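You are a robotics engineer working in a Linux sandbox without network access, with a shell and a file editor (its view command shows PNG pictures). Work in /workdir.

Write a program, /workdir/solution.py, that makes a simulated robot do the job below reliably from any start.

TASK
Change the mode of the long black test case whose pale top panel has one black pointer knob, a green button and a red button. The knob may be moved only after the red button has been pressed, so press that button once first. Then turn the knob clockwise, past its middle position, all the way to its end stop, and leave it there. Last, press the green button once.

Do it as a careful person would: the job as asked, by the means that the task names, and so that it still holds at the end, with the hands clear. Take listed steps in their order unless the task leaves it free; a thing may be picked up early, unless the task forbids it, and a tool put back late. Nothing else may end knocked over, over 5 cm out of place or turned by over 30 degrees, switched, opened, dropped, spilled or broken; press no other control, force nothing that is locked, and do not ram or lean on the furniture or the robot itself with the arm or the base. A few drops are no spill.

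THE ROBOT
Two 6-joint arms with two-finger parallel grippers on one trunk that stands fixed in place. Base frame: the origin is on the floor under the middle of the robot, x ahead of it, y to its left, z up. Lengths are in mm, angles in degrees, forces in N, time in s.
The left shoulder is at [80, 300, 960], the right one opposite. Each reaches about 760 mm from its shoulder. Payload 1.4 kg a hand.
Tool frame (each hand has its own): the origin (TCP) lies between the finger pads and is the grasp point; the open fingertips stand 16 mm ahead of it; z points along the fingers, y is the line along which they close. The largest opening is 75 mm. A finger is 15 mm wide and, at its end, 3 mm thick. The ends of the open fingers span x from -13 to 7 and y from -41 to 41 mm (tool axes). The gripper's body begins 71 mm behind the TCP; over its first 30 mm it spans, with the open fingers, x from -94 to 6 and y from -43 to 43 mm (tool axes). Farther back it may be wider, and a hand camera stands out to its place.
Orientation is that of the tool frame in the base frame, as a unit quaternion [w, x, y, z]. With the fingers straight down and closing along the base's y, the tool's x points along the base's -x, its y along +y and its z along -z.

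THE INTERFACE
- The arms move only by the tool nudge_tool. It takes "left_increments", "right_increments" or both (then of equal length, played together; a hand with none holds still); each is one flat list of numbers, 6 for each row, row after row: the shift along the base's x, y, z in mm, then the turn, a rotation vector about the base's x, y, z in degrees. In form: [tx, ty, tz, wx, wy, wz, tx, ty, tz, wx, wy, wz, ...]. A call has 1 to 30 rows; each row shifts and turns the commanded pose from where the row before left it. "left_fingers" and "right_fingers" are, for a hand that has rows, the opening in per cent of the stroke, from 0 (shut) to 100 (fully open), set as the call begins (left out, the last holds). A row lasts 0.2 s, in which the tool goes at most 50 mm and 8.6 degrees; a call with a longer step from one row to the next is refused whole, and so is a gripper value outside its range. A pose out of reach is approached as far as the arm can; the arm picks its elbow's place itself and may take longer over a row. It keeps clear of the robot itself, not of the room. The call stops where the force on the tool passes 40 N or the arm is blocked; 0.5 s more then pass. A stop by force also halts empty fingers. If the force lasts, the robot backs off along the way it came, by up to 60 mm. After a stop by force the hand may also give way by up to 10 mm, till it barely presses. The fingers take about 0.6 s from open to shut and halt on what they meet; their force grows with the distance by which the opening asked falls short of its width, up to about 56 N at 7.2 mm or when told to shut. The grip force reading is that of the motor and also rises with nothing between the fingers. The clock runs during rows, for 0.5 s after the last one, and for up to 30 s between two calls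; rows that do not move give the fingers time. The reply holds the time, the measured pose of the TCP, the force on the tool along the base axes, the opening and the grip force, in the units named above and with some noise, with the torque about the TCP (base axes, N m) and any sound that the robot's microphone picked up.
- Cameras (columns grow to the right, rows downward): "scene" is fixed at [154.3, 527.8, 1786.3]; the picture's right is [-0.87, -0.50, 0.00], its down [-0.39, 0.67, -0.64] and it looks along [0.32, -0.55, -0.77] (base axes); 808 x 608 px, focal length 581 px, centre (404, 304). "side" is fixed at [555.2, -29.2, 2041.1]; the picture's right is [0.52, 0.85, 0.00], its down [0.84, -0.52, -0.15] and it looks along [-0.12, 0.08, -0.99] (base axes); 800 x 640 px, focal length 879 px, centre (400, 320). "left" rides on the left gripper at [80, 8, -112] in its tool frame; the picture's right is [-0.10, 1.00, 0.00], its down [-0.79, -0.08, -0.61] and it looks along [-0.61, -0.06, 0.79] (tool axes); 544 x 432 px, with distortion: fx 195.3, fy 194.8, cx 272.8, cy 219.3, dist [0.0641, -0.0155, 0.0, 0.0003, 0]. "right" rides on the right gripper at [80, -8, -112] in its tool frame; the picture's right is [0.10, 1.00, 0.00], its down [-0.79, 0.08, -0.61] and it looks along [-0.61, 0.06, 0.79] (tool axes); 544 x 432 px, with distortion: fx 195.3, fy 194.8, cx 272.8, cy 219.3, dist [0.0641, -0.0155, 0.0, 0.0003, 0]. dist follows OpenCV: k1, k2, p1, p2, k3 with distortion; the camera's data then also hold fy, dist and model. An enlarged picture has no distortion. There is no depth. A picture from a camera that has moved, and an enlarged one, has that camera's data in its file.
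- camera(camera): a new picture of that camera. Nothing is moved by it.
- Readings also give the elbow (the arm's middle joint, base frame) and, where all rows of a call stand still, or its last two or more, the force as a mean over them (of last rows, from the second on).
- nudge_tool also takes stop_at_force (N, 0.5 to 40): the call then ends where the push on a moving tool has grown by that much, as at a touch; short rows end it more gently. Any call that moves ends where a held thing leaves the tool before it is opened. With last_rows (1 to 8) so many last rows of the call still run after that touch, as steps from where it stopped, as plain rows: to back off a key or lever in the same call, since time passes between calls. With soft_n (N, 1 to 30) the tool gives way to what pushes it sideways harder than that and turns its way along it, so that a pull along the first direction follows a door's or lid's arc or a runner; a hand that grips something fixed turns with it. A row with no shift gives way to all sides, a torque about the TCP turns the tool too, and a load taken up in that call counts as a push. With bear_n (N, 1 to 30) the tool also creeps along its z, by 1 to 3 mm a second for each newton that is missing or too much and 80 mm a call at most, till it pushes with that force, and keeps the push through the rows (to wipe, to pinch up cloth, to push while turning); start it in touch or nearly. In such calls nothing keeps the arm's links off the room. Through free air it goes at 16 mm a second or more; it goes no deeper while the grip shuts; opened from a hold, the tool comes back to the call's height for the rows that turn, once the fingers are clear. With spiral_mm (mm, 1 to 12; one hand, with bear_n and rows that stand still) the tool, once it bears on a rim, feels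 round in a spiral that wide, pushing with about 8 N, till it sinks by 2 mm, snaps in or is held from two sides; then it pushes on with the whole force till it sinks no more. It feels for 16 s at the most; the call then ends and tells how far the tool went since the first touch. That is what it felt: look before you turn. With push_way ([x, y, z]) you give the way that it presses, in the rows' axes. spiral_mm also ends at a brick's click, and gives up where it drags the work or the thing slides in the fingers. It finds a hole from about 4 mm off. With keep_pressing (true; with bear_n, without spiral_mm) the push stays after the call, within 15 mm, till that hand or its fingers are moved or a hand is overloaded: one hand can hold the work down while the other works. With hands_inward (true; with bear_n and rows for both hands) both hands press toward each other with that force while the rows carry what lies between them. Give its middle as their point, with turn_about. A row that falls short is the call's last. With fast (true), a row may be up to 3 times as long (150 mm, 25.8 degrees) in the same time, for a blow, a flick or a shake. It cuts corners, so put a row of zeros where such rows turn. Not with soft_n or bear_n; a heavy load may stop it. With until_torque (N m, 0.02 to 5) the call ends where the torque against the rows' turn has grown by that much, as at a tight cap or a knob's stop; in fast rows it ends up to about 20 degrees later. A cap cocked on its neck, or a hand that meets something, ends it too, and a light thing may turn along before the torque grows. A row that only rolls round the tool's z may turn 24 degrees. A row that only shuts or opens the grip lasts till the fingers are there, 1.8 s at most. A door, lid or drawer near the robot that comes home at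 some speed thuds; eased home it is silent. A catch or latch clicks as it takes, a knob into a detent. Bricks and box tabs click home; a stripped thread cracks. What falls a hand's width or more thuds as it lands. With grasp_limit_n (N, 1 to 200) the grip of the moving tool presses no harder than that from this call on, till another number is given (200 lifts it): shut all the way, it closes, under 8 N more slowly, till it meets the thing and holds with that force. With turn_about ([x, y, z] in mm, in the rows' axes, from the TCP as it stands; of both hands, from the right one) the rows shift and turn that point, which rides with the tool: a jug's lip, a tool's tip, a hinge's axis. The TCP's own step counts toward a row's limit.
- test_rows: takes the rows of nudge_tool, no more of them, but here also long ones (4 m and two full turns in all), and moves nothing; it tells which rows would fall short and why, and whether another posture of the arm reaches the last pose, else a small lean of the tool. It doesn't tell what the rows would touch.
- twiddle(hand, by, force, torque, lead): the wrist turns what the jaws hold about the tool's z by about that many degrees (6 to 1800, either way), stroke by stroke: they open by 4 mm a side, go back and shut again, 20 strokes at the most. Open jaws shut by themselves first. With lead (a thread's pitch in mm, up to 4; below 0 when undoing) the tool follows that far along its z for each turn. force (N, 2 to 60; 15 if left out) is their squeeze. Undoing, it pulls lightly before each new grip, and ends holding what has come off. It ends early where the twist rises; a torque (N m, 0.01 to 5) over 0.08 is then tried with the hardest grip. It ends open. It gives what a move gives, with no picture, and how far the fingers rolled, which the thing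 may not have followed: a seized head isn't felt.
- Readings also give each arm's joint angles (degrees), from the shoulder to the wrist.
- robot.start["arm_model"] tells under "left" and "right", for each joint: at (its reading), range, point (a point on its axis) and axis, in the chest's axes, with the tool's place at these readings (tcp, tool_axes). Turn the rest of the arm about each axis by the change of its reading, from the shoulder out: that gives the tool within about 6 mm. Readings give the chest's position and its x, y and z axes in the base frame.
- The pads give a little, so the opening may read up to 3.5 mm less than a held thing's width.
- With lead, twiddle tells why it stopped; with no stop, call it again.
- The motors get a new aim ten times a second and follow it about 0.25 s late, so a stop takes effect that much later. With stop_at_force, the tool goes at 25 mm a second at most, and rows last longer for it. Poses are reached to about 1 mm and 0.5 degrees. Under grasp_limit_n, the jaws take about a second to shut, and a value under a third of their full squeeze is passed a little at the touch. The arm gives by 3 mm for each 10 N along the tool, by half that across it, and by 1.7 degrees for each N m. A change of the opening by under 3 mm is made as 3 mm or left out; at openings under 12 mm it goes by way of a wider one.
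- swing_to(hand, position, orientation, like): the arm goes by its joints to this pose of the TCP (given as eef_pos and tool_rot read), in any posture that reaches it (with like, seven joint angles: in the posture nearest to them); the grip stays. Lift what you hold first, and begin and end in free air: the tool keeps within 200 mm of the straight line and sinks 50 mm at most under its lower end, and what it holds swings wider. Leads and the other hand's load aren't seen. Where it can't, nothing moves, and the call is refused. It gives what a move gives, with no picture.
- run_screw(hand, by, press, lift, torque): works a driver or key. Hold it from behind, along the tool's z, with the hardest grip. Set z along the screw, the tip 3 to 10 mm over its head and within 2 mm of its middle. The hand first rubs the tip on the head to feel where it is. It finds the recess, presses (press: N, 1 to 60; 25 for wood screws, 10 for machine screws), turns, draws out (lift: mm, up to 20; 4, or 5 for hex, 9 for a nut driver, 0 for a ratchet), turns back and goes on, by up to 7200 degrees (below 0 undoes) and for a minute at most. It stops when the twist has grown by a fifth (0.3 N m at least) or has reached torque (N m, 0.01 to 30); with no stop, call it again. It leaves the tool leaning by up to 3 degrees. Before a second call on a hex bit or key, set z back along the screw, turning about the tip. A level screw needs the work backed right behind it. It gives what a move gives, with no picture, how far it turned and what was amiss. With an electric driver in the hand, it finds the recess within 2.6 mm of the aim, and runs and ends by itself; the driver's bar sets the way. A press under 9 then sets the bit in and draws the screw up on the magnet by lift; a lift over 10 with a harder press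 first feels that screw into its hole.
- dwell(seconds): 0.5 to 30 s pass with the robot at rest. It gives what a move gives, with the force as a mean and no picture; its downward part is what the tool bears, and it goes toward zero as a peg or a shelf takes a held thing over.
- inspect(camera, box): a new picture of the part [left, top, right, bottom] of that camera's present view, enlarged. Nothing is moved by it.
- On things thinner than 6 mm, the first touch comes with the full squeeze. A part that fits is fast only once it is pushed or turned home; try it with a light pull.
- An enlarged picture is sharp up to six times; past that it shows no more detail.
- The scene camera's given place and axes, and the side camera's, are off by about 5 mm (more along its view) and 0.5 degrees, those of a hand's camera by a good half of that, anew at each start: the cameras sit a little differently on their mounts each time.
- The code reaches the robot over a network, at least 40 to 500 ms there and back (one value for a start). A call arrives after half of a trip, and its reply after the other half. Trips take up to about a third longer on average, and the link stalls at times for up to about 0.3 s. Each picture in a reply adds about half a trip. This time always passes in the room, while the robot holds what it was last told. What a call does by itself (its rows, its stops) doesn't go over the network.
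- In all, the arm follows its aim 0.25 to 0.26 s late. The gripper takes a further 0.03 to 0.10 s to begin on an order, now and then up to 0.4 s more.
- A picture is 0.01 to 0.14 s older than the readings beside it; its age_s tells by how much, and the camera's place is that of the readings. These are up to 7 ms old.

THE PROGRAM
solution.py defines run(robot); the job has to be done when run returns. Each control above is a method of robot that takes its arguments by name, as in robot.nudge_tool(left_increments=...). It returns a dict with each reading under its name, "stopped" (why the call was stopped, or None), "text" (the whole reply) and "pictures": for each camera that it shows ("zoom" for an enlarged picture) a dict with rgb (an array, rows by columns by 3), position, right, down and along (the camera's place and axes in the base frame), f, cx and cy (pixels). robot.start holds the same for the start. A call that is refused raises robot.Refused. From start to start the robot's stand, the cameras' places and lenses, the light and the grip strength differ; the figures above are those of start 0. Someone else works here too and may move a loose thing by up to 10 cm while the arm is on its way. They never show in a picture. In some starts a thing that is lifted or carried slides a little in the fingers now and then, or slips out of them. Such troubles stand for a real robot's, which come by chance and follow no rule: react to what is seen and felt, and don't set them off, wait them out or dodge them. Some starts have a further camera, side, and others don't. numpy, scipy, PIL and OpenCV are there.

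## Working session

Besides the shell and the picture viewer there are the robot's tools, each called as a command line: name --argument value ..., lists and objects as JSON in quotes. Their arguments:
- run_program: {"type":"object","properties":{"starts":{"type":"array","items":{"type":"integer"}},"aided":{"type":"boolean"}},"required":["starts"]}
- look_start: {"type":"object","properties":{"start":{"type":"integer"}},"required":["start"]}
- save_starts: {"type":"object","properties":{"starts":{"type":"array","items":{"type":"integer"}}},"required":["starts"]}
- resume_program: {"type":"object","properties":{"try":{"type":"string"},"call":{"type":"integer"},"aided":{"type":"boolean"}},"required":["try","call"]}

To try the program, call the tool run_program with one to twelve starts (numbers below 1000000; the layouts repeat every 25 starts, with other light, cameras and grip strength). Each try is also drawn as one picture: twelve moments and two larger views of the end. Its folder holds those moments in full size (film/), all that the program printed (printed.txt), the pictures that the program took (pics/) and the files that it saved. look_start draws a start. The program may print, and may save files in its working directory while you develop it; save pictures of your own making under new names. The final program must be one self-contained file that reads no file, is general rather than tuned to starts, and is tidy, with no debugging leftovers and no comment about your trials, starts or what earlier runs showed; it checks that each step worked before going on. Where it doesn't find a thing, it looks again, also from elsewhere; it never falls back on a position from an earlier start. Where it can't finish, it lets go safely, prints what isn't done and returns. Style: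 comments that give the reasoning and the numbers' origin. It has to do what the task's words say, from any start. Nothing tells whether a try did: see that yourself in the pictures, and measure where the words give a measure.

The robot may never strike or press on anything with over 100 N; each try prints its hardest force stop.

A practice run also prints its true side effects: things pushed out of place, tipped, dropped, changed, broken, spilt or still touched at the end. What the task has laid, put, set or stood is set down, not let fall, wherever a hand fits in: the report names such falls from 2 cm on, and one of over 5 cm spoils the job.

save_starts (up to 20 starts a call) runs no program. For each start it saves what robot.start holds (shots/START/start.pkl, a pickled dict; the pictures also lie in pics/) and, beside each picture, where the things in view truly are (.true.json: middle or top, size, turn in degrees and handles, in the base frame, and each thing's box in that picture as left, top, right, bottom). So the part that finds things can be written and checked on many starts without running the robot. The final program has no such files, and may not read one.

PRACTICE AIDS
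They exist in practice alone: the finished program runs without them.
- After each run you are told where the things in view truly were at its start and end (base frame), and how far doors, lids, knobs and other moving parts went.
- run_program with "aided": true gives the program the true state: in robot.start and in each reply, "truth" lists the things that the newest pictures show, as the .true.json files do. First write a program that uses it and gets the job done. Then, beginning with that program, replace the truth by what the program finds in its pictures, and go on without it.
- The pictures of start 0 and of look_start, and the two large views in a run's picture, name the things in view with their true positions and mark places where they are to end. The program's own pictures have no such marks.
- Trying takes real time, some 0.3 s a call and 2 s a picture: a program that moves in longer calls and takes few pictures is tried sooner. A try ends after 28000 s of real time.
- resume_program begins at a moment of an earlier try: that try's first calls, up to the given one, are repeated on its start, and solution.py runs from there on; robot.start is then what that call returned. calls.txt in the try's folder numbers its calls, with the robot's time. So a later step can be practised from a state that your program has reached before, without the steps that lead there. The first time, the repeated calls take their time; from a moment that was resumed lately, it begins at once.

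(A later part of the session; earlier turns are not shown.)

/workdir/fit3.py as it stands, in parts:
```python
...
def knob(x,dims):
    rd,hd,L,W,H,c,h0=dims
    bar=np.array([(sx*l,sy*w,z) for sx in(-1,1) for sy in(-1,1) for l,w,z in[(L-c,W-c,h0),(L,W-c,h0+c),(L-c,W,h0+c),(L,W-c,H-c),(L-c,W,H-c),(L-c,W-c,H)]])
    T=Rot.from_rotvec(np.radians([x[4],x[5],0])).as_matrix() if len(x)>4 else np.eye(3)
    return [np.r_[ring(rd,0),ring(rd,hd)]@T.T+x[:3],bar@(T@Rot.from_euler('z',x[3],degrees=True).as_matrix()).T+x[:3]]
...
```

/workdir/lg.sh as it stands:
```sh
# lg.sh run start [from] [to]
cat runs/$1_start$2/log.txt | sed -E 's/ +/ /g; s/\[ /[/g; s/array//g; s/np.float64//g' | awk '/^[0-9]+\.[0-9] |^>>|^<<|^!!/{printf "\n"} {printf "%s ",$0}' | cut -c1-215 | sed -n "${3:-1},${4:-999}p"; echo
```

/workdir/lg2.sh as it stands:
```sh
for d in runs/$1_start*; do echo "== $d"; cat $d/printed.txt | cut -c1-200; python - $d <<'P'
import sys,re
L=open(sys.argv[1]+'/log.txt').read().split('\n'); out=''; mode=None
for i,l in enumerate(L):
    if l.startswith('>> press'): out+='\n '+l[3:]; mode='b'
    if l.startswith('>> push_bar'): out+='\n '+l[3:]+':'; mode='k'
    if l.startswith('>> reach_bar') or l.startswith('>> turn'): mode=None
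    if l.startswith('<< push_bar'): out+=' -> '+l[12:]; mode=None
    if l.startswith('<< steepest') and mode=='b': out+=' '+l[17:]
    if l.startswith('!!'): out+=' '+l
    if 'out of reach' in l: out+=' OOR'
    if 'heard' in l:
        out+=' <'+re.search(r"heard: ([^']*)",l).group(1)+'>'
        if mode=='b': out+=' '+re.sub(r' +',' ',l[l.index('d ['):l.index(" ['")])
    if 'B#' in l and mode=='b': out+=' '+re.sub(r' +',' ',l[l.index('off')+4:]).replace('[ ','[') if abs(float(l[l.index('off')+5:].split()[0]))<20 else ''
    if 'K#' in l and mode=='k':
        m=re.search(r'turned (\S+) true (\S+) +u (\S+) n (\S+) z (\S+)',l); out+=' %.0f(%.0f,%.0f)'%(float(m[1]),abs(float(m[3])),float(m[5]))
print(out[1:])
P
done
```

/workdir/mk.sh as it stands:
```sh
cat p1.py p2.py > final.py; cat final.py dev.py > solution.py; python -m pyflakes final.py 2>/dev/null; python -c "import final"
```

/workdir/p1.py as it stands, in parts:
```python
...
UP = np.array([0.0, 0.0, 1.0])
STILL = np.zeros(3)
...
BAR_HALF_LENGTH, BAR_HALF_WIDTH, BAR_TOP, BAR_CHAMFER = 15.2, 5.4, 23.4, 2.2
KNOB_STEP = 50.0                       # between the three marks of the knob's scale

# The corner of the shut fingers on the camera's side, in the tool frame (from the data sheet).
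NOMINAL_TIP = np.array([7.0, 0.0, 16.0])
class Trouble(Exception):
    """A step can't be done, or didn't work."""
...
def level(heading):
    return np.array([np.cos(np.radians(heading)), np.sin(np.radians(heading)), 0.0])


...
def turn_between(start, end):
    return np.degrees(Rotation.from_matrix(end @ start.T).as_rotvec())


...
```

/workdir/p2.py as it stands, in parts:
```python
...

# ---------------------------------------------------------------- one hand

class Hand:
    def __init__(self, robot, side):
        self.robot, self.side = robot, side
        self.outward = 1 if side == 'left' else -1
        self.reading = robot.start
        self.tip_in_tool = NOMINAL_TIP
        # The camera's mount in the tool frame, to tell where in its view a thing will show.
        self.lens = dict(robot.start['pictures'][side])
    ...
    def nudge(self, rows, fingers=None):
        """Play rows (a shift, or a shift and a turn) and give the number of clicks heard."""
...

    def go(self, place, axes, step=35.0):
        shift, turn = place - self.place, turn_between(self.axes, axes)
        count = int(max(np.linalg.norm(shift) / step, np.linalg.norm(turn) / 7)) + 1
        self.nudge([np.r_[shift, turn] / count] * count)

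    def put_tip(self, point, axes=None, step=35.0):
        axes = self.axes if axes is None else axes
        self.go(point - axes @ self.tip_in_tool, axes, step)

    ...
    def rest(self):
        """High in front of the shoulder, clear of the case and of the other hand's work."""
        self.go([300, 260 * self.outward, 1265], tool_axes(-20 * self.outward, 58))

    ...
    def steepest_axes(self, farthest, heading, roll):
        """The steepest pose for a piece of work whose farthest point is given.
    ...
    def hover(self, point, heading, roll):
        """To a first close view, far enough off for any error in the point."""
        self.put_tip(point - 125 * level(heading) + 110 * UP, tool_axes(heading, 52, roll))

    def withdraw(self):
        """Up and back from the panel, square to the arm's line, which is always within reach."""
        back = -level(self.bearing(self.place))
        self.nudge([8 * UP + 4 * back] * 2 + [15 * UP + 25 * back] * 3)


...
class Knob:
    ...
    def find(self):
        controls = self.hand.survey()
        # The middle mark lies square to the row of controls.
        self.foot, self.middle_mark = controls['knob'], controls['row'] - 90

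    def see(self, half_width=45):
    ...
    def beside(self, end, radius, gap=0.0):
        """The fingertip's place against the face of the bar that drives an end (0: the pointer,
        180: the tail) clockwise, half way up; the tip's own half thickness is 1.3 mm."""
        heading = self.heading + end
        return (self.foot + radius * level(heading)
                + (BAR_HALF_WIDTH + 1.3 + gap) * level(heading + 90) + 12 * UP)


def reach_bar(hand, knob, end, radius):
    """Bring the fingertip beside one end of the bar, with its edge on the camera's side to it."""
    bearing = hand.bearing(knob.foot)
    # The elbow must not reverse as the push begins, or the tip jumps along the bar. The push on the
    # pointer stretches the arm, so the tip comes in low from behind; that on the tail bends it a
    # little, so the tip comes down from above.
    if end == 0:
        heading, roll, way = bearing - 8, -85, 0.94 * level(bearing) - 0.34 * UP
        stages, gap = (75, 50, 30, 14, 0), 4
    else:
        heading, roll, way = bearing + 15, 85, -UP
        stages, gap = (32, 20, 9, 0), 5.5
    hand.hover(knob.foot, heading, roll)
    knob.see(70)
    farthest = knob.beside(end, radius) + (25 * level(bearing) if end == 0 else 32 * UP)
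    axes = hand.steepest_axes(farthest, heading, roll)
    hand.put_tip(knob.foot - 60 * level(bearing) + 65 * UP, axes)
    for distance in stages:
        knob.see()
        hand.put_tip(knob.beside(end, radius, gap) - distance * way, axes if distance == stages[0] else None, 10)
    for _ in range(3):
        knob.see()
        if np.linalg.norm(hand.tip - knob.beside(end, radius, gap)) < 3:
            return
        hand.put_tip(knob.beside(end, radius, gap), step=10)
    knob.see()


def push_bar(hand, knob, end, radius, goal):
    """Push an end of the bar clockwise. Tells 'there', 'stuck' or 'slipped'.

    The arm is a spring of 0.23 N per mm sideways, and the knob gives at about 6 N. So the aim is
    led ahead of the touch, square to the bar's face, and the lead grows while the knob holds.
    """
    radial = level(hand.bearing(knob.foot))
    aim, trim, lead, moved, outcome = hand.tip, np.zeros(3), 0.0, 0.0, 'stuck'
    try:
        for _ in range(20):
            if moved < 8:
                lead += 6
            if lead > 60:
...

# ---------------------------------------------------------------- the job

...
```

```bash
cd /workdir && sh lg2.sh 013
```

```text
== runs/013_start0
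Stopped, as the knob stayed at 66 of its 100 degrees. Not done: turn the knob to its end stop, press the green button.
 press red lean 52 [1.5 -1.4 31.3] [-0. 0.7 11.3] <click> d [-13.6 -9.5 -63.3] got [ -1.6 -2.6 -13.4] F [2.6, 1.1, 7.5] el 71.0
 push_bar 0 10.0: -0(12,14) -0(11,10) -0(8,11) 0(9,11) 0(9,10) 0(8,11) 0(8,11) 1(9,11) 1(8,11) 2(9,11) -> stuck
 push_bar 0 11.5: 2(13,13) 2(12,11) 2(11,11) 2(10,10) 2(10,10) 2(10,10) 2(10,11) 2(10,11) 2(10,11) 2(10,11) -> stuck
 push_bar 0 13.0: 2(15,12) 2(16,12) 2(16,12) 2(17,13) 2(17,14) 2(18,14) 3(18,14) 3(18,14) 4(19,15) 11(19,15) -> stuck
 push_bar 0 14.5: 10(16,15) 10(17,15) 10(18,15) 10(18,15) 10(19,15) 10(20,15) -> slipped
 push_bar 0 13.0: 10(13,15) 10(14,12) 10(12,10) 10(12,10) 10(12,10) 10(12,10) 10(12,10) 14(12,10) <click> 57(16,17) -> there
 push_bar 180 11.5: 57(12,12) 57(11,12) 57(11,12) 56(10,11) 56(10,11) 56(10,11) 57(10,11) 57(10,11) 63(10,11) 66(9,11) -> stuck !! turn_knob Trouble('the knob stayed at 66 of its 100 degrees')
== runs/013_start1
 press red lean 48 [4.3 -0.2 33.2] [2.9 3.5 9.2] <click> d [-12.1 -11.8 -61. ] got [ -1.3 -3.3 -12.9] F [2.3, 1.4, 7.7] el 73.4
 push_bar 0 10.0: -0(11,12) 0(11,12) -0(11,11) 0(11,12) 1(11,12) 1(11,12) 2(11,12) 2(10,12) 8(10,12) <click> 67(10,13) -> there
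 push_bar 180 11.5: 67(12,12) 67(10,11) 67(9,11) 67(9,11) 67(10,12) 67(9,11) 67(10,12) 67(9,11) <click> 98(13,11) 98(15,11) -> there
 press green lean 54 [4.1 0.8 35.1] <click> d [-11.3 -11.4 -61.3] got [ -1.5 -1.9 -11.3] F [1.5, 1.8, 4.1] el 75.1
== runs/013_start16
 press red lean 48 [-1.3 2.2 32.5] [-1.2 2.9 10.6] <click> d [-12.1 -10.3 -59.7] got [ 0.2 -0.7 -10.1] F [3.0, 2.6, 6.7] el 73.4
 push_bar 0 10.0: 0(12,13) 1(10,12) 1(9,11) 1(9,11) 2(9,11) 3(9,11) 4(9,11) <click> 63(16,17) -> there
 push_bar 180 11.5: 64(11,12) 64(11,12) 63(10,11) 63(10,11) 64(10,11) <click> 98(10,12) 98(12,12) -> there
 press green lean 52 [2.9 4.1 34.5] [3.6 4. 10.6] [-1.1 1.1 10.5] <click> d [-10.5 -12.4 -62.5] got [ 0.5 -2.5 -12.3] F [3.1, 3.0, 6.8] el 71.2
== runs/013_start23
 press red lean 48 [0.4 2.5 30.4] [5.6 6.2 11.4] [-2.4 2. 11.2] <click> d [-12.5 -9.2 -62. ] got [ 0.3 -0.8 -12.1] F [1.1, 0.9, 7.1] el 76.8
 push_bar 0 10.0: 0(10,12) 1(9,11) 1(9,12) 1(9,12) 1(9,12) 1(9,12) 2(9,12) 2(9,12) 2(9,12) 2(9,12) -> stuck
 push_bar 0 11.5: 2(13,14) 2(12,12) 2(10,10) 2(9,9) 2(9,9) 2(9,10) 2(9,10) 2(9,10) 3(9,10) 3(9,10) -> stuck
 push_bar 0 13.0: 3(14,14) 3(14,12) 3(13,10) 3(11,12) 2(11,12) 3(11,12) 3(11,12) 3(11,12) 4(11,12) <click> 52(24,25) -> there
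 push_bar 180 11.5: 53(13,13) 53(12,12) 52(12,12) 52(12,12) 52(12,12) 52(12,12) 52(12,12) 52(12,12) 52(12,12) 52(12,12) -> stuck
 push_bar 180 13.0: 53(14,14) 53(14,13) 52(13,13) 52(12,13) 52(12,13) 52(12,12) 52(12,12) 52(12,12) 52(12,12) 54(12,12) -> stuck
 push_bar 180 14.5: 55(15,13) 55(14,13) 54(15,12) 54(14,12) 54(14,12) 54(14,12) 54(13,12) 54(13,12) 72(12,12) <click> 100(12,13) 100(11,13) -> there
 press green lean 50 [-1.7 0.9 32.7] [-1.4 2. 12.7] <click> d [-10.9 -12.5 -64.8] got [ -0.5 -3.3 -13. ] F [3.3, 2.6, 7.8] el 74.1
== runs/013_start3
Stopped, as the knob stayed at 51 of its 100 degrees. Not done: turn the knob to its end stop, press the green button.
 press red lean 48 [1.6 1. 30.6] [-1.7 0.8 10.4] <click> d [-11.9 -9.7 -62.4] got [ 2.6 -0.8 -11. ] F [1.6, 1.2, 6.2] el 74.3
 push_bar 0 10.0: -0(11,14) 0(10,10) -0(9,10) -0(9,10) 0(8,10) 0(8,10) 0(9,10) 0(8,10) 0(9,10) 1(8,10) -> stuck
 push_bar 0 11.5: 1(13,14) 1(13,11) 1(10,12) 1(10,10) 1(10,10) 1(10,10) 2(10,10) 2(10,10) 2(10,10) 2(10,10) -> stuck
 push_bar 0 13.0: 2(15,14) 2(13,10) 2(13,10) 2(12,10) 2(12,10) 2(12,10) 2(12,10) 2(12,9) 2(12,10) 3(12,10) -> stuck
 push_bar 0 14.5: 5(17,13) 5(19,15) 4(19,15) 4(19,15) 5(20,15) 5(20,14) -> slipped
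 push_bar 0 13.0: 2(13,14) 2(13,10) 2(14,10) 2(13,10) 2(12,10) 2(12,10) 2(12,11) 2(12,10) 2(12,11) 3(12,11) -> stuck
 push_bar 0 14.5: 2(16,13) 2(14,10) 2(14,10) 2(14,12) 2(14,11) 2(14,11) 2(14,11) 4(14,11) <click> 53(17,20) -> there !! turn_knob Trouble('the knob stayed at 51 of its 100 degrees')
== runs/013_start4
 press red lean 48 [1.4 1.7 31.1] [4. 2.8 9.4] [0. -0.5 13. ] <click> d [-12.7 -9.7 -65. ] got [ 0.4 -0.4 -14.4] F [2.5, 2.5, 8.0] el 78.2
 push_bar 0 10.0: 1(11,14) 3(11,14) 18(11,14) 25(10,13) <click> 59(10,13) -> there
 push_bar 180 11.5: 59(11,11) 59(11,11) 58(10,11) 58(10,10) 71(9,11) <click> 98(10,8) !! push_bar Lost('the knob is not where it was expected') !! turn_knob Lost('the knob is not where it was expected')
 push_bar 180 11.5: 98(12,11) -> there
 press green lean 48 [1.3 0. 33.2] [0.1 -2.6 11.6] [-2.5 1.3 18.7] [-1. 1.4 14.6] <click> d [-10.6 -12.7 -66.6] got [ 2.6 1.1 -15.5] F [0.4, 0.4, 4.7] el 66.2
```

```bash
cd /workdir && sh lg.sh 013 23 | awk '/>> push_bar/{p=1} p{print} /<< push_bar/{p=0}' | sed -E 's/ el [0-9.]+//; s/true \S+//' | cut -c1-170 | sed -n '1,13p;27,80p'
```

```text
>> push_bar 0 10.0 
49.8 l d [5. -6.9 1.6] got [4.1 -4.8 0.4] F [-5.7, 2.3, -3.9]   K#18 turned 0.4  u 10.3 n 6.0 z 12.4 [536.7 113.1 1089.2] 
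51.5 l d [1.4 -3.4 1.5] got [-0.8 -1.2 -0.5] F [-6.7, 3.0, -3.0]   K#19 turned 0.6  u 9.1 n 6.2 z 11.4 [536.8 112.6 1089.7] 
53.3 l d [2.1 -3. 2.5] got [-0.1 -0.1 0.8] F [-7.6, 3.5, -3.4]   K#20 turned 0.6  u 9.0 n 6.4 z 12.1 [536.9 112.4 1089.7] 
55.0 l d [2.1 -2.6 1.7] got [0.1 -0.2 0. ] F [-8.2, 4.6, -3.2]   K#21 turned 0.8  u 9.0 n 6.5 z 12.2 [536.9 112.1 1089.7] 
56.8 l d [2. -2.8 1.5] got [0. -0.1 0.1] F [-9.6, 5.9, -2.0]   K#22 turned 1.0  u 8.8 n 6.8 z 12.5 [537.3 111.9 1089.4] 
58.6 l d [2.4 -2.7 1.1] got [0.3 -0.1 -0.2] F [-9.5, 4.5, -2.9]   K#23 turned 0.8  u 8.7 n 6.4 z 12.2 [537.3 112.1 1089.5] 
60.3 l d [2.1 -2.1 1.7] got [0.1 -0.1 0.1] F [-9.1, 6.4, -3.4]   K#24 turned 1.5  u 8.9 n 6.3 z 12.1 [537.2 111.9 1089.7] 
62.1 l d [1.7 -3.1 1.7] got [0.1 -0.2 0.2] F [-10.4, 7.1, -2.4]   K#25 turned 1.7  u 8.9 n 6.3 z 12.2 [537.2 111.7 1089.8] 
63.9 l d [2. -2.8 1.6] got [-0. -0. -0.] F [-11.5, 8.1, -2.9]   K#26 turned 2.3  u 9.1 n 6.6 z 11.9 [537.2 111.3 1090. ] 
65.6 l d [1.7 -3.5 2. ] got [0.1 -0.2 0.2] F [-10.9, 8.0, -1.6]   K#27 turned 2.4  u 9.0 n 6.6 z 12.0 [537.3 111.2 1090. ] 
67.6 l d [-26.5 30. 7.9] got [-2.4 3.3 18.2] F [0.3, 0.1, -2.4]  
<< push_bar stuck  K#28 turned 1.6  u 5.2 n 7.7 z 31.0 [538.4 116.6 1089.3] 
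>> push_bar 0 13.0 
124.4 l d [5.2 -5.9 2.9] got [4.8 -2.8 3.4] F [-6.6, 2.1, -3.1]   K#54 turned 2.6  u 13.5 n 6.3 z 14.0 [536.8 113. 1089.1] 
126.2 l d [1.7 -3.2 0.5] got [0.5 0.1 -1.8] F [-6.4, 3.7, -3.1]   K#55 turned 2.6  u 14.5 n 5.8 z 12.3 [536.2 112.7 1089.1] 
128.0 l d [0.3 -4. 1.5] got [-1.4 -1.3 -1.5] F [-5.4, 3.8, -2.1]   K#56 turned 2.6  u 12.7 n 6.3 z 10.4 [536.5 112.3 1089.4] 
129.7 l d [1.8 -3.3 3. ] got [-1. -1.4 1.8] F [-7.9, 4.4, -3.6]   K#57 turned 2.7  u 10.8 n 6.6 z 12.1 [536.9 112.1 1089.6] 
131.5 l d [2.8 -2.4 1.8] got [0.1 -0.1 0. ] F [-8.3, 4.3, -3.5]   K#58 turned 2.5  u 10.7 n 6.5 z 12.1 [537.1 112.1 1089.6] 
133.2 l d [2.7 -1.9 1.6] got [0.1 -0.1 -0. ] F [-9.5, 5.8, -3.8]   K#59 turned 2.6  u 10.7 n 6.4 z 12.2 [537.2 112. 1089.5] 
135.0 l d [2.4 -2.2 1.5] got [0. -0.1 0.1] F [-9.9, 5.7, -4.2]   K#60 turned 2.6  u 10.8 n 6.5 z 12.3 [537.2 111.8 1089.5] 
136.7 l d [2.4 -2.3 1.5] got [0.2 -0.1 0.2] F [-10.6, 6.7, -3.4]   K#61 turned 2.7  u 10.9 n 6.6 z 12.5 [537.4 111.5 1089.4] 
138.5 l d [2.6 -2.4 1.3] got [0.4 -0.1 0.1] F [-12.2, 7.7, -2.5]   K#62 turned 4.2  u 10.8 n 6.4 z 12.5 [537.4 111.7 1089.5] 
140.2 l d [2. -3.4 1.2] got [20.1 -19.5 12.6] F [-7.4, 1.5, -5.3] ['heard: click']  K#63 turned 51.9  u 23.7 n -8.2 z 24.8 [537.5 113.9 1089.8] 
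142.2 l d [-5.6 10.8 22. ] got [-1.1 4.4 29.1] F [-9.9, 0.3, -6.9]  
<< push_bar there  K#64 turned 51.4  u 20.8 n -8.8 z 54.5 [539.3 118.5 1089.1] 
>> push_bar 180 11.5 
160.8 l d [0.6 10. 2. ] got [-1.5 6.3 3.1] F [4.3, -4.3, 3.1]   K#71 turned 52.8  u -13.1 n -7.7 z 12.9 [539.7 123.3 1100.6] 
162.6 l d [3.2 8.3 -1.4] got [1.3 0.3 -1.1] F [3.2, -5.4, 3.6]   K#72 turned 52.6  u -12.3 n -8.2 z 12.3 [540.2 124.1 1100.2] 
164.3 l d [2.3 6.4 -1. ] got [0.9 0.3 -0.3] F [1.1, -5.5, 3.2]   K#73 turned 52.5  u -11.8 n -8.4 z 12.1 [540.7 124.7 1100. ] 
166.1 l d [1.9 6.2 -0.8] got [0.3 0.5 -0.1] F [1.0, -6.9, 3.5]   K#74 turned 51.9  u -11.8 n -8.3 z 12.3 [540.9 125.2 1099.7] 
167.9 l d [1.6 5.9 -1.1] got [0.2 0.2 -0.3] F [-0.1, -7.9, 4.0]   K#75 turned 52.5  u -11.9 n -8.8 z 12.1 [541.3 125.8 1099.6] 
169.7 l d [2. 6.4 -0.5] got [0.4 0.6 -0.2] F [-1.3, -7.4, 4.3]   K#76 turned 52.1  u -12.0 n -8.7 z 12.1 [541.7 126.3 1099.4] 
171.4 l d [2. 6.1 -0.9] got [0.4 0.2 -0.2] F [-2.8, -7.4, 3.5]   K#77 turned 52.1  u -12.1 n -8.9 z 12.5 [542.3 126.7 1098.8] 
173.2 l d [2.2 6. -1.4] got [0.1 0.5 -0.2] F [-3.1, -9.7, 4.9]   K#78 turned 52.2  u -12.4 n -9.0 z 12.5 [542.6 127.3 1098.5] 
175.0 l d [2.2 6.2 -1.1] got [0.4 0.2 -0.4] F [-3.9, -9.9, 5.0]   K#79 turned 52.1  u -12.0 n -9.4 z 12.3 [542.7 128. 1098.4] 
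176.8 l d [1.6 6.3 -0.8] got [0.2 0.3 -0.5] F [-2.5, -11.4, 5.1]   K#80 turned 52.0  u -12.0 n -9.5 z 12.1 [543. 128.3 1098.1] 
178.7 l d [-22.5 -59.5 31. ] got [-9.7 0.1 30.8] F [-4.7, 3.8, -5.1]  
<< push_bar stuck  K#81 turned 52.9  u -18.7 n -4.3 z 42.1 [539.7 122.6 1098.8] 
>> push_bar 180 13.0 
196.5 l d [1.2 10.1 0.2] got [-0.5 6.2 2. ] F [3.9, -4.0, 2.8]   K#88 turned 52.6  u -14.4 n -7.9 z 13.6 [540. 123.3 1100.4] 
198.3 l d [3.3 8.3 -1.8] got [0.9 0.5 -0.4] F [2.9, -3.9, 2.9]   K#89 turned 52.7  u -13.6 n -7.9 z 13.2 [540.1 124. 1100.4] 
200.2 l d [1.8 6.2 -1.2] got [1.1 0.2 -0.6] F [3.0, -5.6, 2.3]   K#90 turned 52.4  u -13.0 n -8.0 z 13.0 [540.5 124.4 1100. ] 
201.9 l d [1.7 6. -1.6] got [0.6 0.5 -0.5] F [1.7, -6.2, 3.7]   K#91 turned 52.2  u -12.5 n -8.2 z 13.1 [540.7 125.2 1099.5] 
203.7 l d [1.1 6.4 -1.7] got [0.5 0.2 -0.5] F [0.8, -7.0, 4.3]   K#92 turned 52.1  u -12.3 n -8.4 z 12.6 [540.9 125.7 1099.5] 
205.5 l d [1. 6.2 -0.9] got [0.5 0.2 -0.6] F [0.1, -8.6, 4.3]   K#93 turned 52.1  u -12.1 n -8.7 z 12.5 [541.3 126.1 1099. ] 
207.3 l d [1.2 6.1 -1.4] got [0.1 0.5 -0.4] F [-0.3, -8.2, 4.5]   K#94 turned 51.9  u -12.2 n -8.9 z 12.1 [541.5 126.8 1099. ] 
209.1 l d [0.9 6.3 -0.6] got [0.3 0.2 -0.4] F [0.0, -9.7, 4.5]   K#95 turned 52.1  u -12.3 n -9.1 z 12.1 [541.9 127.2 1098.7] 
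210.9 l d [1.3 6.1 -0.8] got [0.5 0.5 -0.2] F [-2.0, -9.9, 3.8]   K#96 turned 52.0  u -12.2 n -9.1 z 12.2 [542.4 127.9 1098.3] 
212.7 l d [1.2 6.3 -1.1] got [-0.2 0.8 -0.2] F [-1.9, -11.2, 3.7]   K#97 turned 54.2  u -12.0 n -9.3 z 12.1 [542.3 128.4 1098.3] 
214.6 l d [-16.7 -59.1 33.3] got [-9.7 -0.5 32.6] F [-4.7, 4.1, -3.9]  
<< push_bar stuck  K#98 turned 54.9  u -19.7 n -5.5 z 43.9 [539.9 123.1 1099.1] 
>> push_bar 180 14.5 
232.4 l d [2.9 12.5 -0.8] got [1.7 8.4 -0.1] F [4.5, -3.9, 2.8]   K#105 turned 55.1  u -15.0 n -7.7 z 12.6 [539.9 123.4 1100.5] 
234.2 l d [2.5 8.2 -1.2] got [1.1 0.5 -0.1] F [2.9, -6.1, 3.3]   K#106 turned 54.7  u -14.2 n -7.7 z 13.0 [540.2 124.1 1100.1] 
235.9 l d [1.5 6.4 -1.4] got [0.2 0.6 -0.6] F [1.6, -6.3, 3.4]   K#107 turned 54.5  u -14.6 n -7.9 z 12.5 [540.8 124.8 1099.9] 
237.7 l d [2.1 6.3 -1. ] got [0.9 0.2 -0.5] F [1.6, -7.6, 4.0]   K#108 turned 54.4  u -14.2 n -8.0 z 12.2 [541.2 125.2 1099.7] 
239.4 l d [1.7 6. -0.8] got [0.1 0.4 -0.4] F [0.3, -7.7, 4.2]   K#109 turned 54.3  u -14.2 n -8.1 z 12.4 [541.3 125.8 1099.2] 
241.2 l d [1.3 6.3 -1.3] got [0.8 0.4 -0.5] F [-0.8, -8.9, 3.0]   K#110 turned 54.4  u -13.8 n -8.5 z 12.0 [541.8 126.5 1099.1] 
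242.9 l d [1.4 6.5 -0.5] got [0.6 0.5 -0.4] F [-0.5, -8.7, 3.4]   K#111 turned 54.5  u -13.2 n -8.1 z 11.8 [541.8 126.7 1098.9] 
244.7 l d [0.6 6. -0.6] got [0.2 0.2 -0.2] F [-0.8, -8.6, 3.0]   K#112 turned 54.4  u -13.3 n -8.4 z 11.9 [542. 127.2 1098.7] 
246.4 l d [0.9 6.2 -0.6] got [0.1 4.8 -0.5] F [1.6, -10.7, 6.5]   K#113 turned 72.4  u -11.7 n -8.1 z 11.8 [542.1 127.7 1098.3] 
248.2 l d [6.8 4.3 4.6] got [1.2 6. -0.7] F [-8.0, -5.1, -3.4] ['heard: click']  K#114 turned 99.8  u -11.9 n -8.1 z 12.9 [543.1 126.7 1096.5] 
250.0 l d [10.3 -4.4 5.5] got [0.7 -0.2 0.4] F [-10.4, -3.8, -3.5]   K#115 turned 100.3  u -11.4 n -8.0 z 12.7 [543.3 126.8 1097.1] 
252.0 l d [-32.5 -42.2 18.5] got [-9.4 2. 30.6] F [-3.1, 2.8, -3.9]  
<< push_bar there  K#116 turned 99.5  u -20.7 n -8.3 z 43.1 [540.1 121.9 1097.3] 
```

```bash
cd /workdir && sh lg.sh 013 3 | awk '/>> push_bar/{p=1} p{print} /<< push_bar/{p=0}' | sed -E 's/true \S+//' | cut -c1-170 | sed -n '27,39p;62,80p'; sh lg.sh 013 0 | awk '/>> push_bar/{p=1} p{print} /<< push_bar/{p=0}' | sed -E 's/true \S+//' | cut -c1-170 | sed -n '14,26p;49,80p'; grep -n -B3 -A3 'Lost' runs/013_start4/log.txt | cut -c1-150 | head -12
```

```text
>> push_bar 0 13.0 
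124.4 l d [3.5 -5.4 0.9] got [3.4 -0.5 1.2] F [-7.2, 2.7, -3.3] el 61.7   K#53 turned 2.0  u 15.4 n 7.5 z 14.5 [594.5 117.6 1103.1] 
126.2 l d [0.9 -4.7 -0.4] got [-1.1 -2. -4.3] F [-7.7, 2.2, -3.0] el 61.1   K#54 turned 2.0  u 13.1 n 7.1 z 10.3 [594.6 117.6 1103.1] 
127.9 l d [1.6 -3.2 2.7] got [-0. -0.3 -0.2] F [-8.5, 3.1, -4.0] el 59.4   K#55 turned 2.0  u 13.1 n 7.3 z 10.2 [594.8 117.1 1102.9] 
129.7 l d [1.7 -3.6 2.6] got [-0.6 -0.9 -0.9] F [-9.0, 4.5, -3.2] el 57.6   K#56 turned 1.9  u 11.9 n 7.5 z 9.5 [595.2 116.9 1102.7] 
131.5 l d [2.3 -2.8 2.9] got [0.3 -0.2 -0. ] F [-9.1, 5.4, -4.0] el 55.2   K#57 turned 1.9  u 12.1 n 7.3 z 9.5 [595.1 116.8 1102.8] 
133.2 l d [1.9 -2.8 3.2] got [0.3 -0.3 -0. ] F [-9.3, 4.8, -4.3] el 52.3   K#58 turned 2.1  u 11.9 n 7.1 z 9.8 [595.4 116.7 1102.4] 
135.0 l d [2.2 -2.8 2.6] got [0.1 -0.2 -0.1] F [-10.6, 6.2, -4.1] el 49.9   K#59 turned 2.0  u 12.1 n 7.4 z 9.7 [595.7 116.2 1102.4] 
136.8 l d [2.2 -3.2 3. ] got [0.4 -0.3 -0.4] F [-12.5, 7.1, -5.3] el 46.5   K#60 turned 2.2  u 12.1 n 7.5 z 9.3 [596. 115.8 1102.5] 
138.6 l d [2.2 -3.3 3.3] got [0.2 -0.1 0.1] F [-10.9, 6.8, -3.8] el 43.9   K#61 turned 2.3  u 12.0 n 7.3 z 9.5 [596.1 115.9 1102.4] 
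140.4 l d [2. -2.7 3. ] got [0.6 -0.1 0.1] F [-12.1, 8.1, -5.0] el 39.2   K#62 turned 2.8  u 12.2 n 7.6 z 9.5 [596.6 115.4 1102.4] 
142.3 l d [-25. 33.4 -4.2] got [-2.5 3.6 21.2] F [-3.3, 0.0, -2.8] el 57.3  
<< push_bar stuck  K#63 turned 4.5  u 10.7 n 8.4 z 29.6 [595.3 119.6 1103.5] 
>> push_bar 0 14.5 
230.1 l d [3.9 -6. 0.1] got [3.3 -1.3 -0.5] F [-5.6, 1.7, -3.8] el 62.0   K#103 turned 2.3  u 16.5 n 7.5 z 13.2 [594.2 117.8 1103.4] 
231.8 l d [0.8 -4.5 0.8] got [-1.4 -2.3 -3.5] F [-6.9, 3.4, -3.4] el 61.5   K#104 turned 2.2  u 13.9 n 7.4 z 9.8 [594.5 117.5 1103.3] 
233.6 l d [2.1 -3.2 2.8] got [0.3 -0.2 -0.2] F [-8.3, 3.4, -3.5] el 59.2   K#105 turned 2.2  u 14.1 n 7.3 z 9.8 [594.7 117.2 1103.2] 
235.4 l d [1.8 -3.2 2.8] got [-0. -0.7 1.2] F [-9.2, 5.2, -3.4] el 56.8   K#106 turned 2.2  u 13.6 n 7.3 z 11.5 [595. 116.9 1102.7] 
237.1 l d [2.3 -3.1 1.5] got [0.3 -0.1 -0.8] F [-9.6, 5.0, -3.4] el 55.2   K#107 turned 2.1  u 13.7 n 7.3 z 10.6 [595.2 116.7 1102.8] 
238.9 l d [2.1 -2.9 2.6] got [0.1 -0. -0.1] F [-11.1, 5.5, -3.3] el 52.7   K#108 turned 2.3  u 13.7 n 7.5 z 10.8 [595.4 116.5 1102.5] 
240.6 l d [2. -3.1 2. ] got [0.1 -0.3 -0. ] F [-9.9, 5.9, -3.8] el 51.6   K#109 turned 2.3  u 13.7 n 7.5 z 10.8 [595.5 116.1 1102.5] 
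242.4 l d [2. -3.1 2.3] got [0.9 -0.5 -0.3] F [-10.5, 7.2, -2.8] el 48.2   K#110 turned 4.0  u 13.6 n 7.4 z 10.8 [595.9 115.9 1102.3] 
244.2 l d [2. -4.4 2. ] got [12.5 -8.5 8.7] F [-7.5, 4.8, -3.2] el 46.1 ['heard: click']  K#111 turned 53.1  u 16.7 n 7.2 z 20.2 [595.6 116.3 1101.6] 
246.2 l d [-8.4 24.4 11.8] got [-3.8 1.3 28.6] F [-6.2, -0.7, -3.5] el 46.0  
<< push_bar there  K#112 turned 51.2  u 12.5 n 4.1 z 48.8 [596.4 120. 1101.5] 
>> push_bar 0 11.5 
79.8 l d [3.6 -6. 1.3] got [2.8 -1.9 0.5] F [-7.2, 3.6, -3.8] el 59.4   K#35 turned 1.9  u 12.9 n 7.2 z 13.1 [588.7 113.9 1104.6] 
81.3 l d [1. -4.2 0.7] got [-0.9 -1.3 -1.8] F [-7.1, 3.9, -4.3] el 58.7   K#36 turned 1.9  u 11.6 n 7.2 z 11.3 [588.7 113.5 1104.6] 
82.9 l d [1.4 -3.7 2.1] got [-0.2 -1.1 -0.7] F [-8.5, 4.5, -3.7] el 56.7   K#37 turned 1.9  u 10.9 n 6.9 z 10.7 [588.7 113.1 1104.5] 
84.5 l d [1.8 -3.3 2.3] got [0.1 -0.6 -0.3] F [-9.0, 4.1, -3.6] el 54.8   K#38 turned 1.9  u 10.2 n 7.3 z 10.3 [589.5 112.8 1104.6] 
86.1 l d [2.8 -3. 2.7] got [0.3 -0.3 -0.1] F [-9.6, 5.0, -4.0] el 51.8   K#39 turned 2.0  u 10.2 n 7.3 z 10.4 [589.7 112.4 1104.4] 
87.7 l d [2.3 -3. 2.4] got [0.3 -0.1 0. ] F [-9.5, 4.9, -3.6] el 49.7   K#40 turned 2.0  u 10.5 n 7.2 z 10.4 [589.9 112.2 1104.4] 
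89.3 l d [2. -3. 2.6] got [0.3 -0.3 -0. ] F [-11.4, 6.9, -4.1] el 47.0   K#41 turned 2.0  u 10.4 n 7.3 z 10.6 [590.2 111.9 1104.2] 
90.9 l d [2.3 -3.1 2.3] got [0.2 -0.2 0.1] F [-11.7, 6.9, -3.6] el 43.7   K#42 turned 2.0  u 10.3 n 7.4 z 10.7 [590.5 111.6 1104.2] 
92.5 l d [2.3 -2.9 2.4] got [0.3 -0.3 0. ] F [-11.6, 8.2, -4.1] el 40.6   K#43 turned 2.1  u 10.3 n 7.4 z 10.7 [590.8 111.4 1104.2] 
94.1 l d [2.1 -3.1 2.4] got [0.8 -0.5 0.8] F [-10.8, 8.9, -3.1] el 36.4   K#44 turned 2.5  u 10.2 n 7.6 z 10.7 [591.8 110.8 1105. ] 
95.9 l d [-25.4 32.8 1.3] got [-3.4 3.4 18.1] F [-2.2, -0.2, -3.0] el 54.0  
<< push_bar stuck  K#45 turned 1.9  u 7.8 n 7.5 z 28.8 [590.1 116. 1105.1] 
>> push_bar 0 13.0 
176.6 l d [1.2 -6.3 2.6] got [-0. -2.6 3.8] F [-6.7, 2.7, -4.1] el 59.7   K#86 turned 9.6  u 13.1 n 7.2 z 15.1 [588.4 114. 1104.5] 
178.2 l d [1.1 -4.5 -0.7] got [0.6 0.1 -3.3] F [-7.6, 3.5, -3.7] el 59.4   K#87 turned 9.6  u 14.1 n 7.1 z 11.5 [588.2 113.6 1104.7] 
179.8 l d [0.3 -4.6 2. ] got [-1.2 -1.5 -1.4] F [-7.5, 3.8, -3.5] el 58.4   K#88 turned 9.7  u 12.3 n 7.1 z 10.3 [588.4 113.2 1104.6] 
181.4 l d [1.6 -4. 2.4] got [0.4 -0.4 -0. ] F [-7.8, 4.4, -3.3] el 56.4   K#89 turned 9.9  u 12.3 n 7.1 z 10.1 [588.8 112.8 1104.7] 
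183.0 l d [1.8 -4. 2.8] got [0.2 -0.4 -0. ] F [-7.9, 5.2, -3.3] el 54.7   K#90 turned 9.8  u 12.2 n 7.3 z 10.2 [589.2 112.3 1104.5] 
184.6 l d [1.8 -4. 2.4] got [0.2 -0.4 -0.2] F [-9.5, 5.6, -4.0] el 52.1   K#91 turned 9.9  u 12.2 n 7.3 z 9.9 [589.3 111.9 1104.7] 
186.2 l d [1.5 -4. 2.9] got [0.2 -0.3 -0. ] F [-9.9, 7.4, -3.4] el 49.6   K#92 turned 9.9  u 12.3 n 7.3 z 10.2 [589.5 111.5 1104.3] 
187.8 l d [1.6 -4. 2.2] got [1. -0.7 0.2] F [-10.2, 7.4, -3.9] el 47.0   K#93 turned 14.3  u 11.8 n 7.8 z 10.5 [590.2 111.2 1104.3] 
189.4 l d [1.1 -7.1 1.7] got [11. -8.8 6.1] F [-7.4, 5.4, -4.4] el 43.9 ['heard: click']  K#94 turned 56.7  u 16.2 n 5.8 z 17.1 [589.8 112.2 1103.7] 
191.2 l d [-4.9 32.4 10.6] got [-4.2 5. 27.8] F [-7.8, 0.9, -5.9] el 44.0  
<< push_bar there  K#95 turned 56.1  u 10.6 n 4.1 z 45.0 [591.4 117.8 1103.6] 
>> push_bar 180 11.5 
207.6 l d [0.1 11. 0.4] got [-1.2 6.3 1.1] F [4.4, -5.1, 3.1] el 63.4   K#102 turned 57.1  u -11.7 n -6.3 z 12.0 [586.6 116.2 1098.8] 
209.2 l d [2. 6.3 -0. ] got [0.4 0.6 0.1] F [4.3, -5.4, 3.2] el 64.3   K#103 turned 56.9  u -11.4 n -6.2 z 11.6 [586.7 116.8 1099.3] 
210.8 l d [1.6 6.3 0.4] got [0.6 0.3 0. ] F [3.0, -5.5, 3.8] el 65.0   K#104 turned 56.8  u -10.9 n -6.2 z 11.6 [586.8 117.2 1099.3] 
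212.4 l d [1.3 6.2 -0. ] got [1. 0.7 -0.1] F [3.4, -6.3, 3.1] el 65.9   K#105 turned 56.5  u -9.8 n -6.1 z 11.2 [586.7 118. 1099.6] 
214.0 l d [0.3 6.6 0.4] got [-0.2 0.2 0.1] F [3.3, -7.2, 3.6] el 66.6   K#106 turned 56.3  u -10.4 n -6.3 z 11.1 [587. 118.4 1099.9] 
215.6 l d [1.2 6.1 0.4] got [0.3 0.3 0.2] F [-0.2, -7.6, 3.0] el 67.1   K#107 turned 56.2  u -10.3 n -6.4 z 11.1 [587.3 118.8 1100. ] 
217.2 l d [1. 6.3 0.3] got [-0.3 0.5 0.4] F [2.7, -8.9, 3.6] el 67.9   K#108 turned 56.8  u -10.3 n -6.6 z 11.2 [587.2 119.4 1100.3] 
218.8 l d [0.9 6.5 0.6] got [0.1 0.4 -0. ] F [2.5, -10.8, 3.6] el 68.6   K#109 turned 56.7  u -10.4 n -7.0 z 11.0 [587.4 120.2 1100.5] 
220.4 l d [1.1 6.6 0.5] got [-0. 2.2 0.4] F [1.3, -11.0, 3.7] el 69.3   K#110 turned 63.3  u -10.3 n -6.6 z 11.2 [587.7 120.7 1100.7] 
222.1 l d [3.8 7.6 2.4] got [1.1 0.6 -0.8] F [-3.6, -8.9, -0.7] el 69.4   K#111 turned 65.7  u -9.0 n -6.8 z 10.6 [587.8 121.4 1100.5] 
223.9 l d [-17.7 -58.4 20. ] got [-9. 0.6 33.7] F [-7.4, 5.4, -6.8] el 56.8  
<< push_bar stuck  K#112 turned 66.5  u -19.9 n -0.9 z 47.9 [587.3 112.7 1097. ] 
98-     K#35 turned 98.1 true 100.0  u -10.0 n -6.0 z 7.9 [ 539.3  169.1 1098.9]
99-90.5 l d [4.4 0.1 4.6] got [ 3.  24.9 12.9] F [-5.8, 2.8, -4.3] el 70.7 
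100-93.2 l d [-14.6   1.2  25. ] got [-7.7  2.  28.9] F [-3.6, 2.0, -3.6] el 64.8 
101:!! push_bar Lost('the knob is not where it was expected')
102:!! turn_knob Lost('the knob is not where it was expected')
103-94.9 l d [-80.9  18.5  61. ] got [-78.3  17.2  57.4] F [2.1, -0.6, -0.2] el 59.4 
104-97.8 l d [-134.4   46.3   48.6] got [-139.    38.6   51.6] F [1.2, 0.4, 3.7] el 59.1 
105->> turn_knob
```

```bash
cd /workdir && python - <<'E'
s=open('p2.py').read()
old=s[s.index("    def go(self, place, axes, step=35.0):"):s.index("    def put_tip")]
new='''    def go(self, place, axes, step=35.0):
        self.nudge(in_rows(place - self.place, turn_between(self.axes, axes), step))

'''
s=s.replace(old,new)
s=s.replace('''# ---------------------------------------------------------------- one hand

''','''# ---------------------------------------------------------------- one hand

def in_rows(shift, turn, step):
    """A shift and a turn cut into even rows of at most step mm and 7 degrees."""
    count = int(max(np.linalg.norm(shift) / step, np.linalg.norm(turn) / 7)) + 1
    return [np.r_[shift, turn] / count] * count


''')
old=s[s.index("def reach_bar("):s.index("# ---------------------------------------------------------------- the job")]
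new='''def reach_bar(hand, knob, end, radius):
    """Bring the fingertip beside one end of the bar, with its edge on the camera's side to it."""
    bearing = hand.bearing(knob.foot)
    heading, roll = (bearing - 8, -85) if end == POINTER else (bearing + 15, 85)
    hand.hover(knob.foot, heading, roll)
    knob.see(70)
    # The elbow must not reverse as the push begins, or the tip jumps along the bar. The push on the
    # pointer stretches the arm, so the tip comes in low from behind; that on the tail bends it a
    # little, so the tip comes down from above.
    if end == POINTER:
        way, stages, gap = 0.94 * level(knob.heading - 90) - 0.34 * UP, (75, 50, 30, 14, 0), 4
        farthest = knob.beside(end, radius) + 25 * level(bearing)
    else:
        way, stages, gap = -UP, (32, 20, 9, 0), 5.5
        farthest = knob.beside(end, radius) + stages[0] * UP
    hand.put_tip(knob.beside(end, radius, gap) - stages[0] * way, hand.steepest_axes(farthest, heading, roll))
    for distance in (*stages[1:], 0, 0, 0):
        knob.see()
        goal = knob.beside(end, radius, gap) - distance * way
        if distance == 0 and np.linalg.norm(hand.tip - goal) < 3:
            return
        hand.put_tip(goal, step=10)
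    knob.see()


def push_bar(hand, knob, end, radius, goal):
    """Push an end of the bar till the knob has turned to the goal: 'there', 'stuck' or 'slipped'.

    The arm is a spring of about 0.2 N per mm sideways, and its force reading is drowned in the
    elbow's friction. So the aim is led ahead of the touch, square to the bar's face, by 8 mm more
    each time that the picture shows the knob holding: from 5 N for a light knob to 22 N at most.
    """
    radial, axes = level(hand.bearing(knob.foot)), hand.axes
    aim, trim, twist = hand.tip, np.zeros(3), np.zeros(3)
    lead, moved = 0, 0.0
    try:
        while lead < 110:
            lead += 8 if moved < 8 else 1
            # Along its own line the arm gives less than half as much, and there its tip dips.
            way = level(knob.heading + end - 90)
            give = way + (way @ radial) * (0.3 * UP - 0.55 * radial)
            step = knob.beside(end, radius) + lead * give + trim - aim
            # The load bends the wrist too; that is made good, to keep the finger's attitude.
            turn = turn_between(hand.axes, axes)
            aim, twist = aim + step, twist + turn
            hand.nudge(in_rows(step, turn, 6) + [STILL] * 2)

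            off = hand.tip - knob.foot
            if np.hypot(*off[:2]) > BAR_HALF_LENGTH + 5 or off[2] > BAR_TOP:
                return 'slipped'
            before = knob.turned
            knob.see()
            moved = knob.turned - before
            if knob.turned > goal and (end == POINTER or lead >= 24):
                return 'there'
            # The face is slippery: where the tip creeps along it, the aim is trimmed against that.
            if moved < 8:
                creep = hand.tip - knob.beside(end, radius)
                trim -= 0.6 * (creep - (creep @ way) * way)
        return 'stuck'
    finally:
        # Take the lead off before lifting, so that the finger neither drags the bar nor springs on.
        away = 3 * level(knob.heading + end + 90)
        hand.nudge(in_rows(hand.tip + away - aim, -twist, 20) + [8 * UP - 2 * radial] * 3)


def turn_knob(hand, knob):
    """Turn the knob clockwise to its end stop: by the pointer to the middle, then by the tail.

    Past the middle the pointer's driving face is turned away from the robot, and before it the
    tail's.
    """
    # The pictures give the angle to 2 degrees; twice that short of a mark counts as on it.
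    middle, stop = KNOB_STEP - 4, 2 * KNOB_STEP - 4
    radius = {POINTER: 12.0, TAIL: 12.5}   # far out for leverage, with the whole tip still on the bar
    for _ in range(8):
        knob.find()
        began = knob.turned
        end, goal = (POINTER, middle) if began < middle - 4 else (TAIL, stop)
        reach_bar(hand, knob, end, radius[end])
        outcome = push_bar(hand, knob, end, radius[end], goal)
        hand.withdraw()
        knob.see(60)
        # It is at the stop if it stood there under a push. Where the tip slid off as it got there,
        # one more stroke makes sure.
        if knob.turned > stop and (outcome == 'there' or began > stop):
            return
        if knob.turned < goal:
            radius[end] = np.clip(radius[end] + (1.0 if outcome == 'stuck' else -1.5), 8.0, 13.5)
        hand.rest()
    raise Trouble(f'the knob stayed at {knob.turned:.0f} of its {2 * KNOB_STEP:.0f} degrees')


'''
s=s.replace(old,new)
open('p2.py','w').write(s)
s=open('p1.py').read()
s=s.replace('''KNOB_STEP = 50.0                       # between the three marks of the knob's scale
''','''KNOB_STEP = 50.0                       # between the three marks of the knob's scale
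POINTER, TAIL = 0, 180                 # the bar's two ends, by their headings from the pointer
''')
open('p1.py','w').write(s)
E
sh mk.sh
```

```text
(no output)
```

run_program --starts '[0,3,23,4]' --aided true

```text
start 0: the program ran to its end; ended at 164 s after 164 calls; force stops 0; side effects: none; picture: runs/014_start0/film.png
truly, at the start (base frame, mm): loop injection set stop button middle [580.0, -80.0, 1097.0], slid to -0.0 (shut 0.0, open 3.0); loop injection set mode dial middle [590.0, 120.0, 1101.0], turned to 0.0 degrees (shut 0.0, open 100.0); loop injection set start button middle [580.0, -20.0, 1097.0], slid to -0.0 (shut 0.0, open 3.0); data card stand middle [400.0, -350.0, 944.0], turned -90.0 degrees; mica test capacitor middle [430.0, -650.0, 901.0], turned -90.0 degrees; mica test capacitor middle [500.0, -650.0, 901.0], turned -90.0 degrees; far console wide bay left door middle [369.0, 279.0, 470.0], turned to 0.0 degrees (shut 0.0, open 105.0)
truly, at the end (base frame, mm): loop injection set stop button middle [580.0, -80.0, 1097.0], slid to -0.0 (shut 0.0, open 3.0); loop injection set mode dial middle [590.0, 120.0, 1101.0], turned to 100.0 degrees (shut 0.0, open 100.0); loop injection set start button middle [580.0, -20.0, 1097.0], slid to -0.0 (shut 0.0, open 3.0); data card stand middle [400.0, -350.0, 944.0], turned -90.0 degrees
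truly, parts that move: loop injection set stop button slides from 0 (shut) to 3 (open) mm: -0 at the start, -0 to 3 on the way, -0 at the end; loop injection set mode dial turns from 0 (shut) to 100 (open) degrees: 0 at the start, 0 to 100 on the way, 100 at the end; loop injection set start button slides from 0 (shut) to 3 (open) mm: -0 at the start, -0 to 3 on the way, -0 at the end; far console wide bay left door turns from 0 (shut) to 105 (open) degrees: 0 at the start, 0 to 0 on the way, 0 at the end; loop injection set power switch turns from 0 (shut) to 50 (open) degrees: -0 at the start, -0 to -0 on the way, -0 at the end

start 3: the program ran to its end; ended at 155 s after 144 calls; force stops 0; side effects: none; picture: runs/014_start3/film.png
truly, at the start (base frame, mm): loop injection set stop button middle [580.0, -80.0, 1097.0], slid to -0.0 (shut 0.0, open 3.0); loop injection set mode dial middle [590.0, 120.0, 1101.0], turned to 0.0 degrees (shut 0.0, open 100.0); loop injection set start button middle [580.0, -20.0, 1097.0], slid to -0.0 (shut 0.0, open 3.0); data card stand middle [400.0, -350.0, 944.0], turned -90.0 degrees; mica test capacitor middle [430.0, -650.0, 901.0], turned -90.0 degrees; mica test capacitor middle [500.0, -650.0, 901.0], turned -90.0 degrees; far console wide bay left door middle [369.0, 279.0, 470.0], turned to 0.0 degrees (shut 0.0, open 105.0)
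truly, at the end (base frame, mm): loop injection set stop button middle [580.0, -80.0, 1097.0], slid to -0.0 (shut 0.0, open 3.0); loop injection set mode dial middle [590.0, 120.0, 1101.0], turned to 100.0 degrees (shut 0.0, open 100.0); loop injection set start button middle [580.0, -20.0, 1097.0], slid to -0.0 (shut 0.0, open 3.0); data card stand middle [400.0, -350.0, 944.0], turned -90.0 degrees
truly, parts that move: loop injection set stop button slides from 0 (shut) to 3 (open) mm: -0 at the start, -0 to 3 on the way, -0 at the end; loop injection set mode dial turns from 0 (shut) to 100 (open) degrees: 0 at the start, 0 to 100 on the way, 100 at the end; loop injection set start button slides from 0 (shut) to 3 (open) mm: -0 at the start, -0 to 3 on the way, -0 at the end; far console wide bay left door turns from 0 (shut) to 105 (open) degrees: 0 at the start, 0 to 0 on the way, 0 at the end; loop injection set power switch turns from 0 (shut) to 50 (open) degrees: -0 at the start, -0 to -0 on the way, -0 at the end

start 23: the program ran to its end; ended at 153 s after 141 calls; force stops 0; side effects: none; picture: runs/014_start23/film.png
truly, at the start (base frame, mm): loop injection set stop button middle [530.0, -80.0, 1097.0], slid to -0.0 (shut 0.0, open 3.0); loop injection set mode dial middle [540.0, 120.0, 1101.0], turned to 0.0 degrees (shut 0.0, open 100.0); loop injection set start button middle [530.0, -20.0, 1097.0], slid to -0.0 (shut 0.0, open 3.0); data card stand middle [350.0, -350.0, 944.0], turned -90.0 degrees; mica test capacitor middle [380.0, -650.0, 901.0], turned -90.0 degrees; mica test capacitor middle [450.0, -650.0, 901.0], turned -90.0 degrees; flight case lid middle [600.0, -600.0, 1110.0], turned -180.0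 degrees
truly, at the end (base frame, mm): loop injection set stop button middle [530.0, -80.0, 1097.0], slid to -0.0 (shut 0.0, open 3.0); loop injection set mode dial middle [540.0, 120.0, 1101.0], turned to 100.0 degrees (shut 0.0, open 100.0); loop injection set start button middle [530.0, -20.0, 1097.0], slid to -0.0 (shut 0.0, open 3.0); data card stand middle [350.0, -350.0, 944.0], turned -90.0 degrees; loop injection set middle [620.0, -80.0, 1007.0], turned -90.0 degrees; loop injection set power switch middle [715.0, -360.0, 1104.0], turned to -0.0 degrees (shut 0.0, open 50.0)
truly, parts that move: loop injection set stop button slides from 0 (shut) to 3 (open) mm: -0 at the start, -0 to 3 on the way, -0 at the end; loop injection set mode dial turns from 0 (shut) to 100 (open) degrees: 0 at the start, 0 to 100 on the way, 100 at the end; loop injection set start button slides from 0 (shut) to 3 (open) mm: -0 at the start, -0 to 3 on the way, -0 at the end; loop injection set power switch turns from 0 (shut) to 50 (open) degrees: -0 at the start, -0 to -0 on the way, -0 at the end

start 4: the program ran to its end; ended at 131 s after 111 calls; force stops 0; side effects: none; picture: runs/014_start4/film.png
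truly, at the start (base frame, mm): loop injection set stop button middle [530.0, -30.0, 1097.0], slid to -0.0 (shut 0.0, open 3.0); loop injection set mode dial middle [540.0, 170.0, 1101.0], turned to 0.0 degrees (shut 0.0, open 100.0); loop injection set start button middle [530.0, 30.0, 1097.0], slid to -0.0 (shut 0.0, open 3.0); data card stand middle [350.0, -300.0, 944.0], turned -90.0 degrees; mica test capacitor middle [380.0, -600.0, 901.0], turned -90.0 degrees; mica test capacitor middle [450.0, -600.0, 901.0], turned -90.0 degrees; flight case lid middle [600.0, -550.0, 1110.0], turned -180.0 degrees
truly, at the end (base frame, mm): loop injection set stop button middle [530.0, -30.0, 1097.0], slid to -0.0 (shut 0.0, open 3.0); loop injection set mode dial middle [540.0, 170.0, 1101.0], turned to 100.0 degrees (shut 0.0, open 100.0); loop injection set start button middle [530.0, 30.0, 1097.0], slid to -0.0 (shut 0.0, open 3.0); data card stand middle [350.0, -300.0, 944.0], turned -90.0 degrees; flight case lid middle [600.0, -550.0, 1110.0], turned -180.0 degrees
truly, parts that move: loop injection set stop button slides from 0 (shut) to 3 (open) mm: -0 at the start, -0 to 3 on the way, -0 at the end; loop injection set mode dial turns from 0 (shut) to 100 (open) degrees: 0 at the start, 0 to 100 on the way, 100 at the end; loop injection set start button slides from 0 (shut) to 3 (open) mm: -0 at the start, -0 to 3 on the way, -0 at the end; loop injection set power switch turns from 0 (shut) to 50 (open) degrees: -0 at the start, -0 to -0 on the way, -0 at the end
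```

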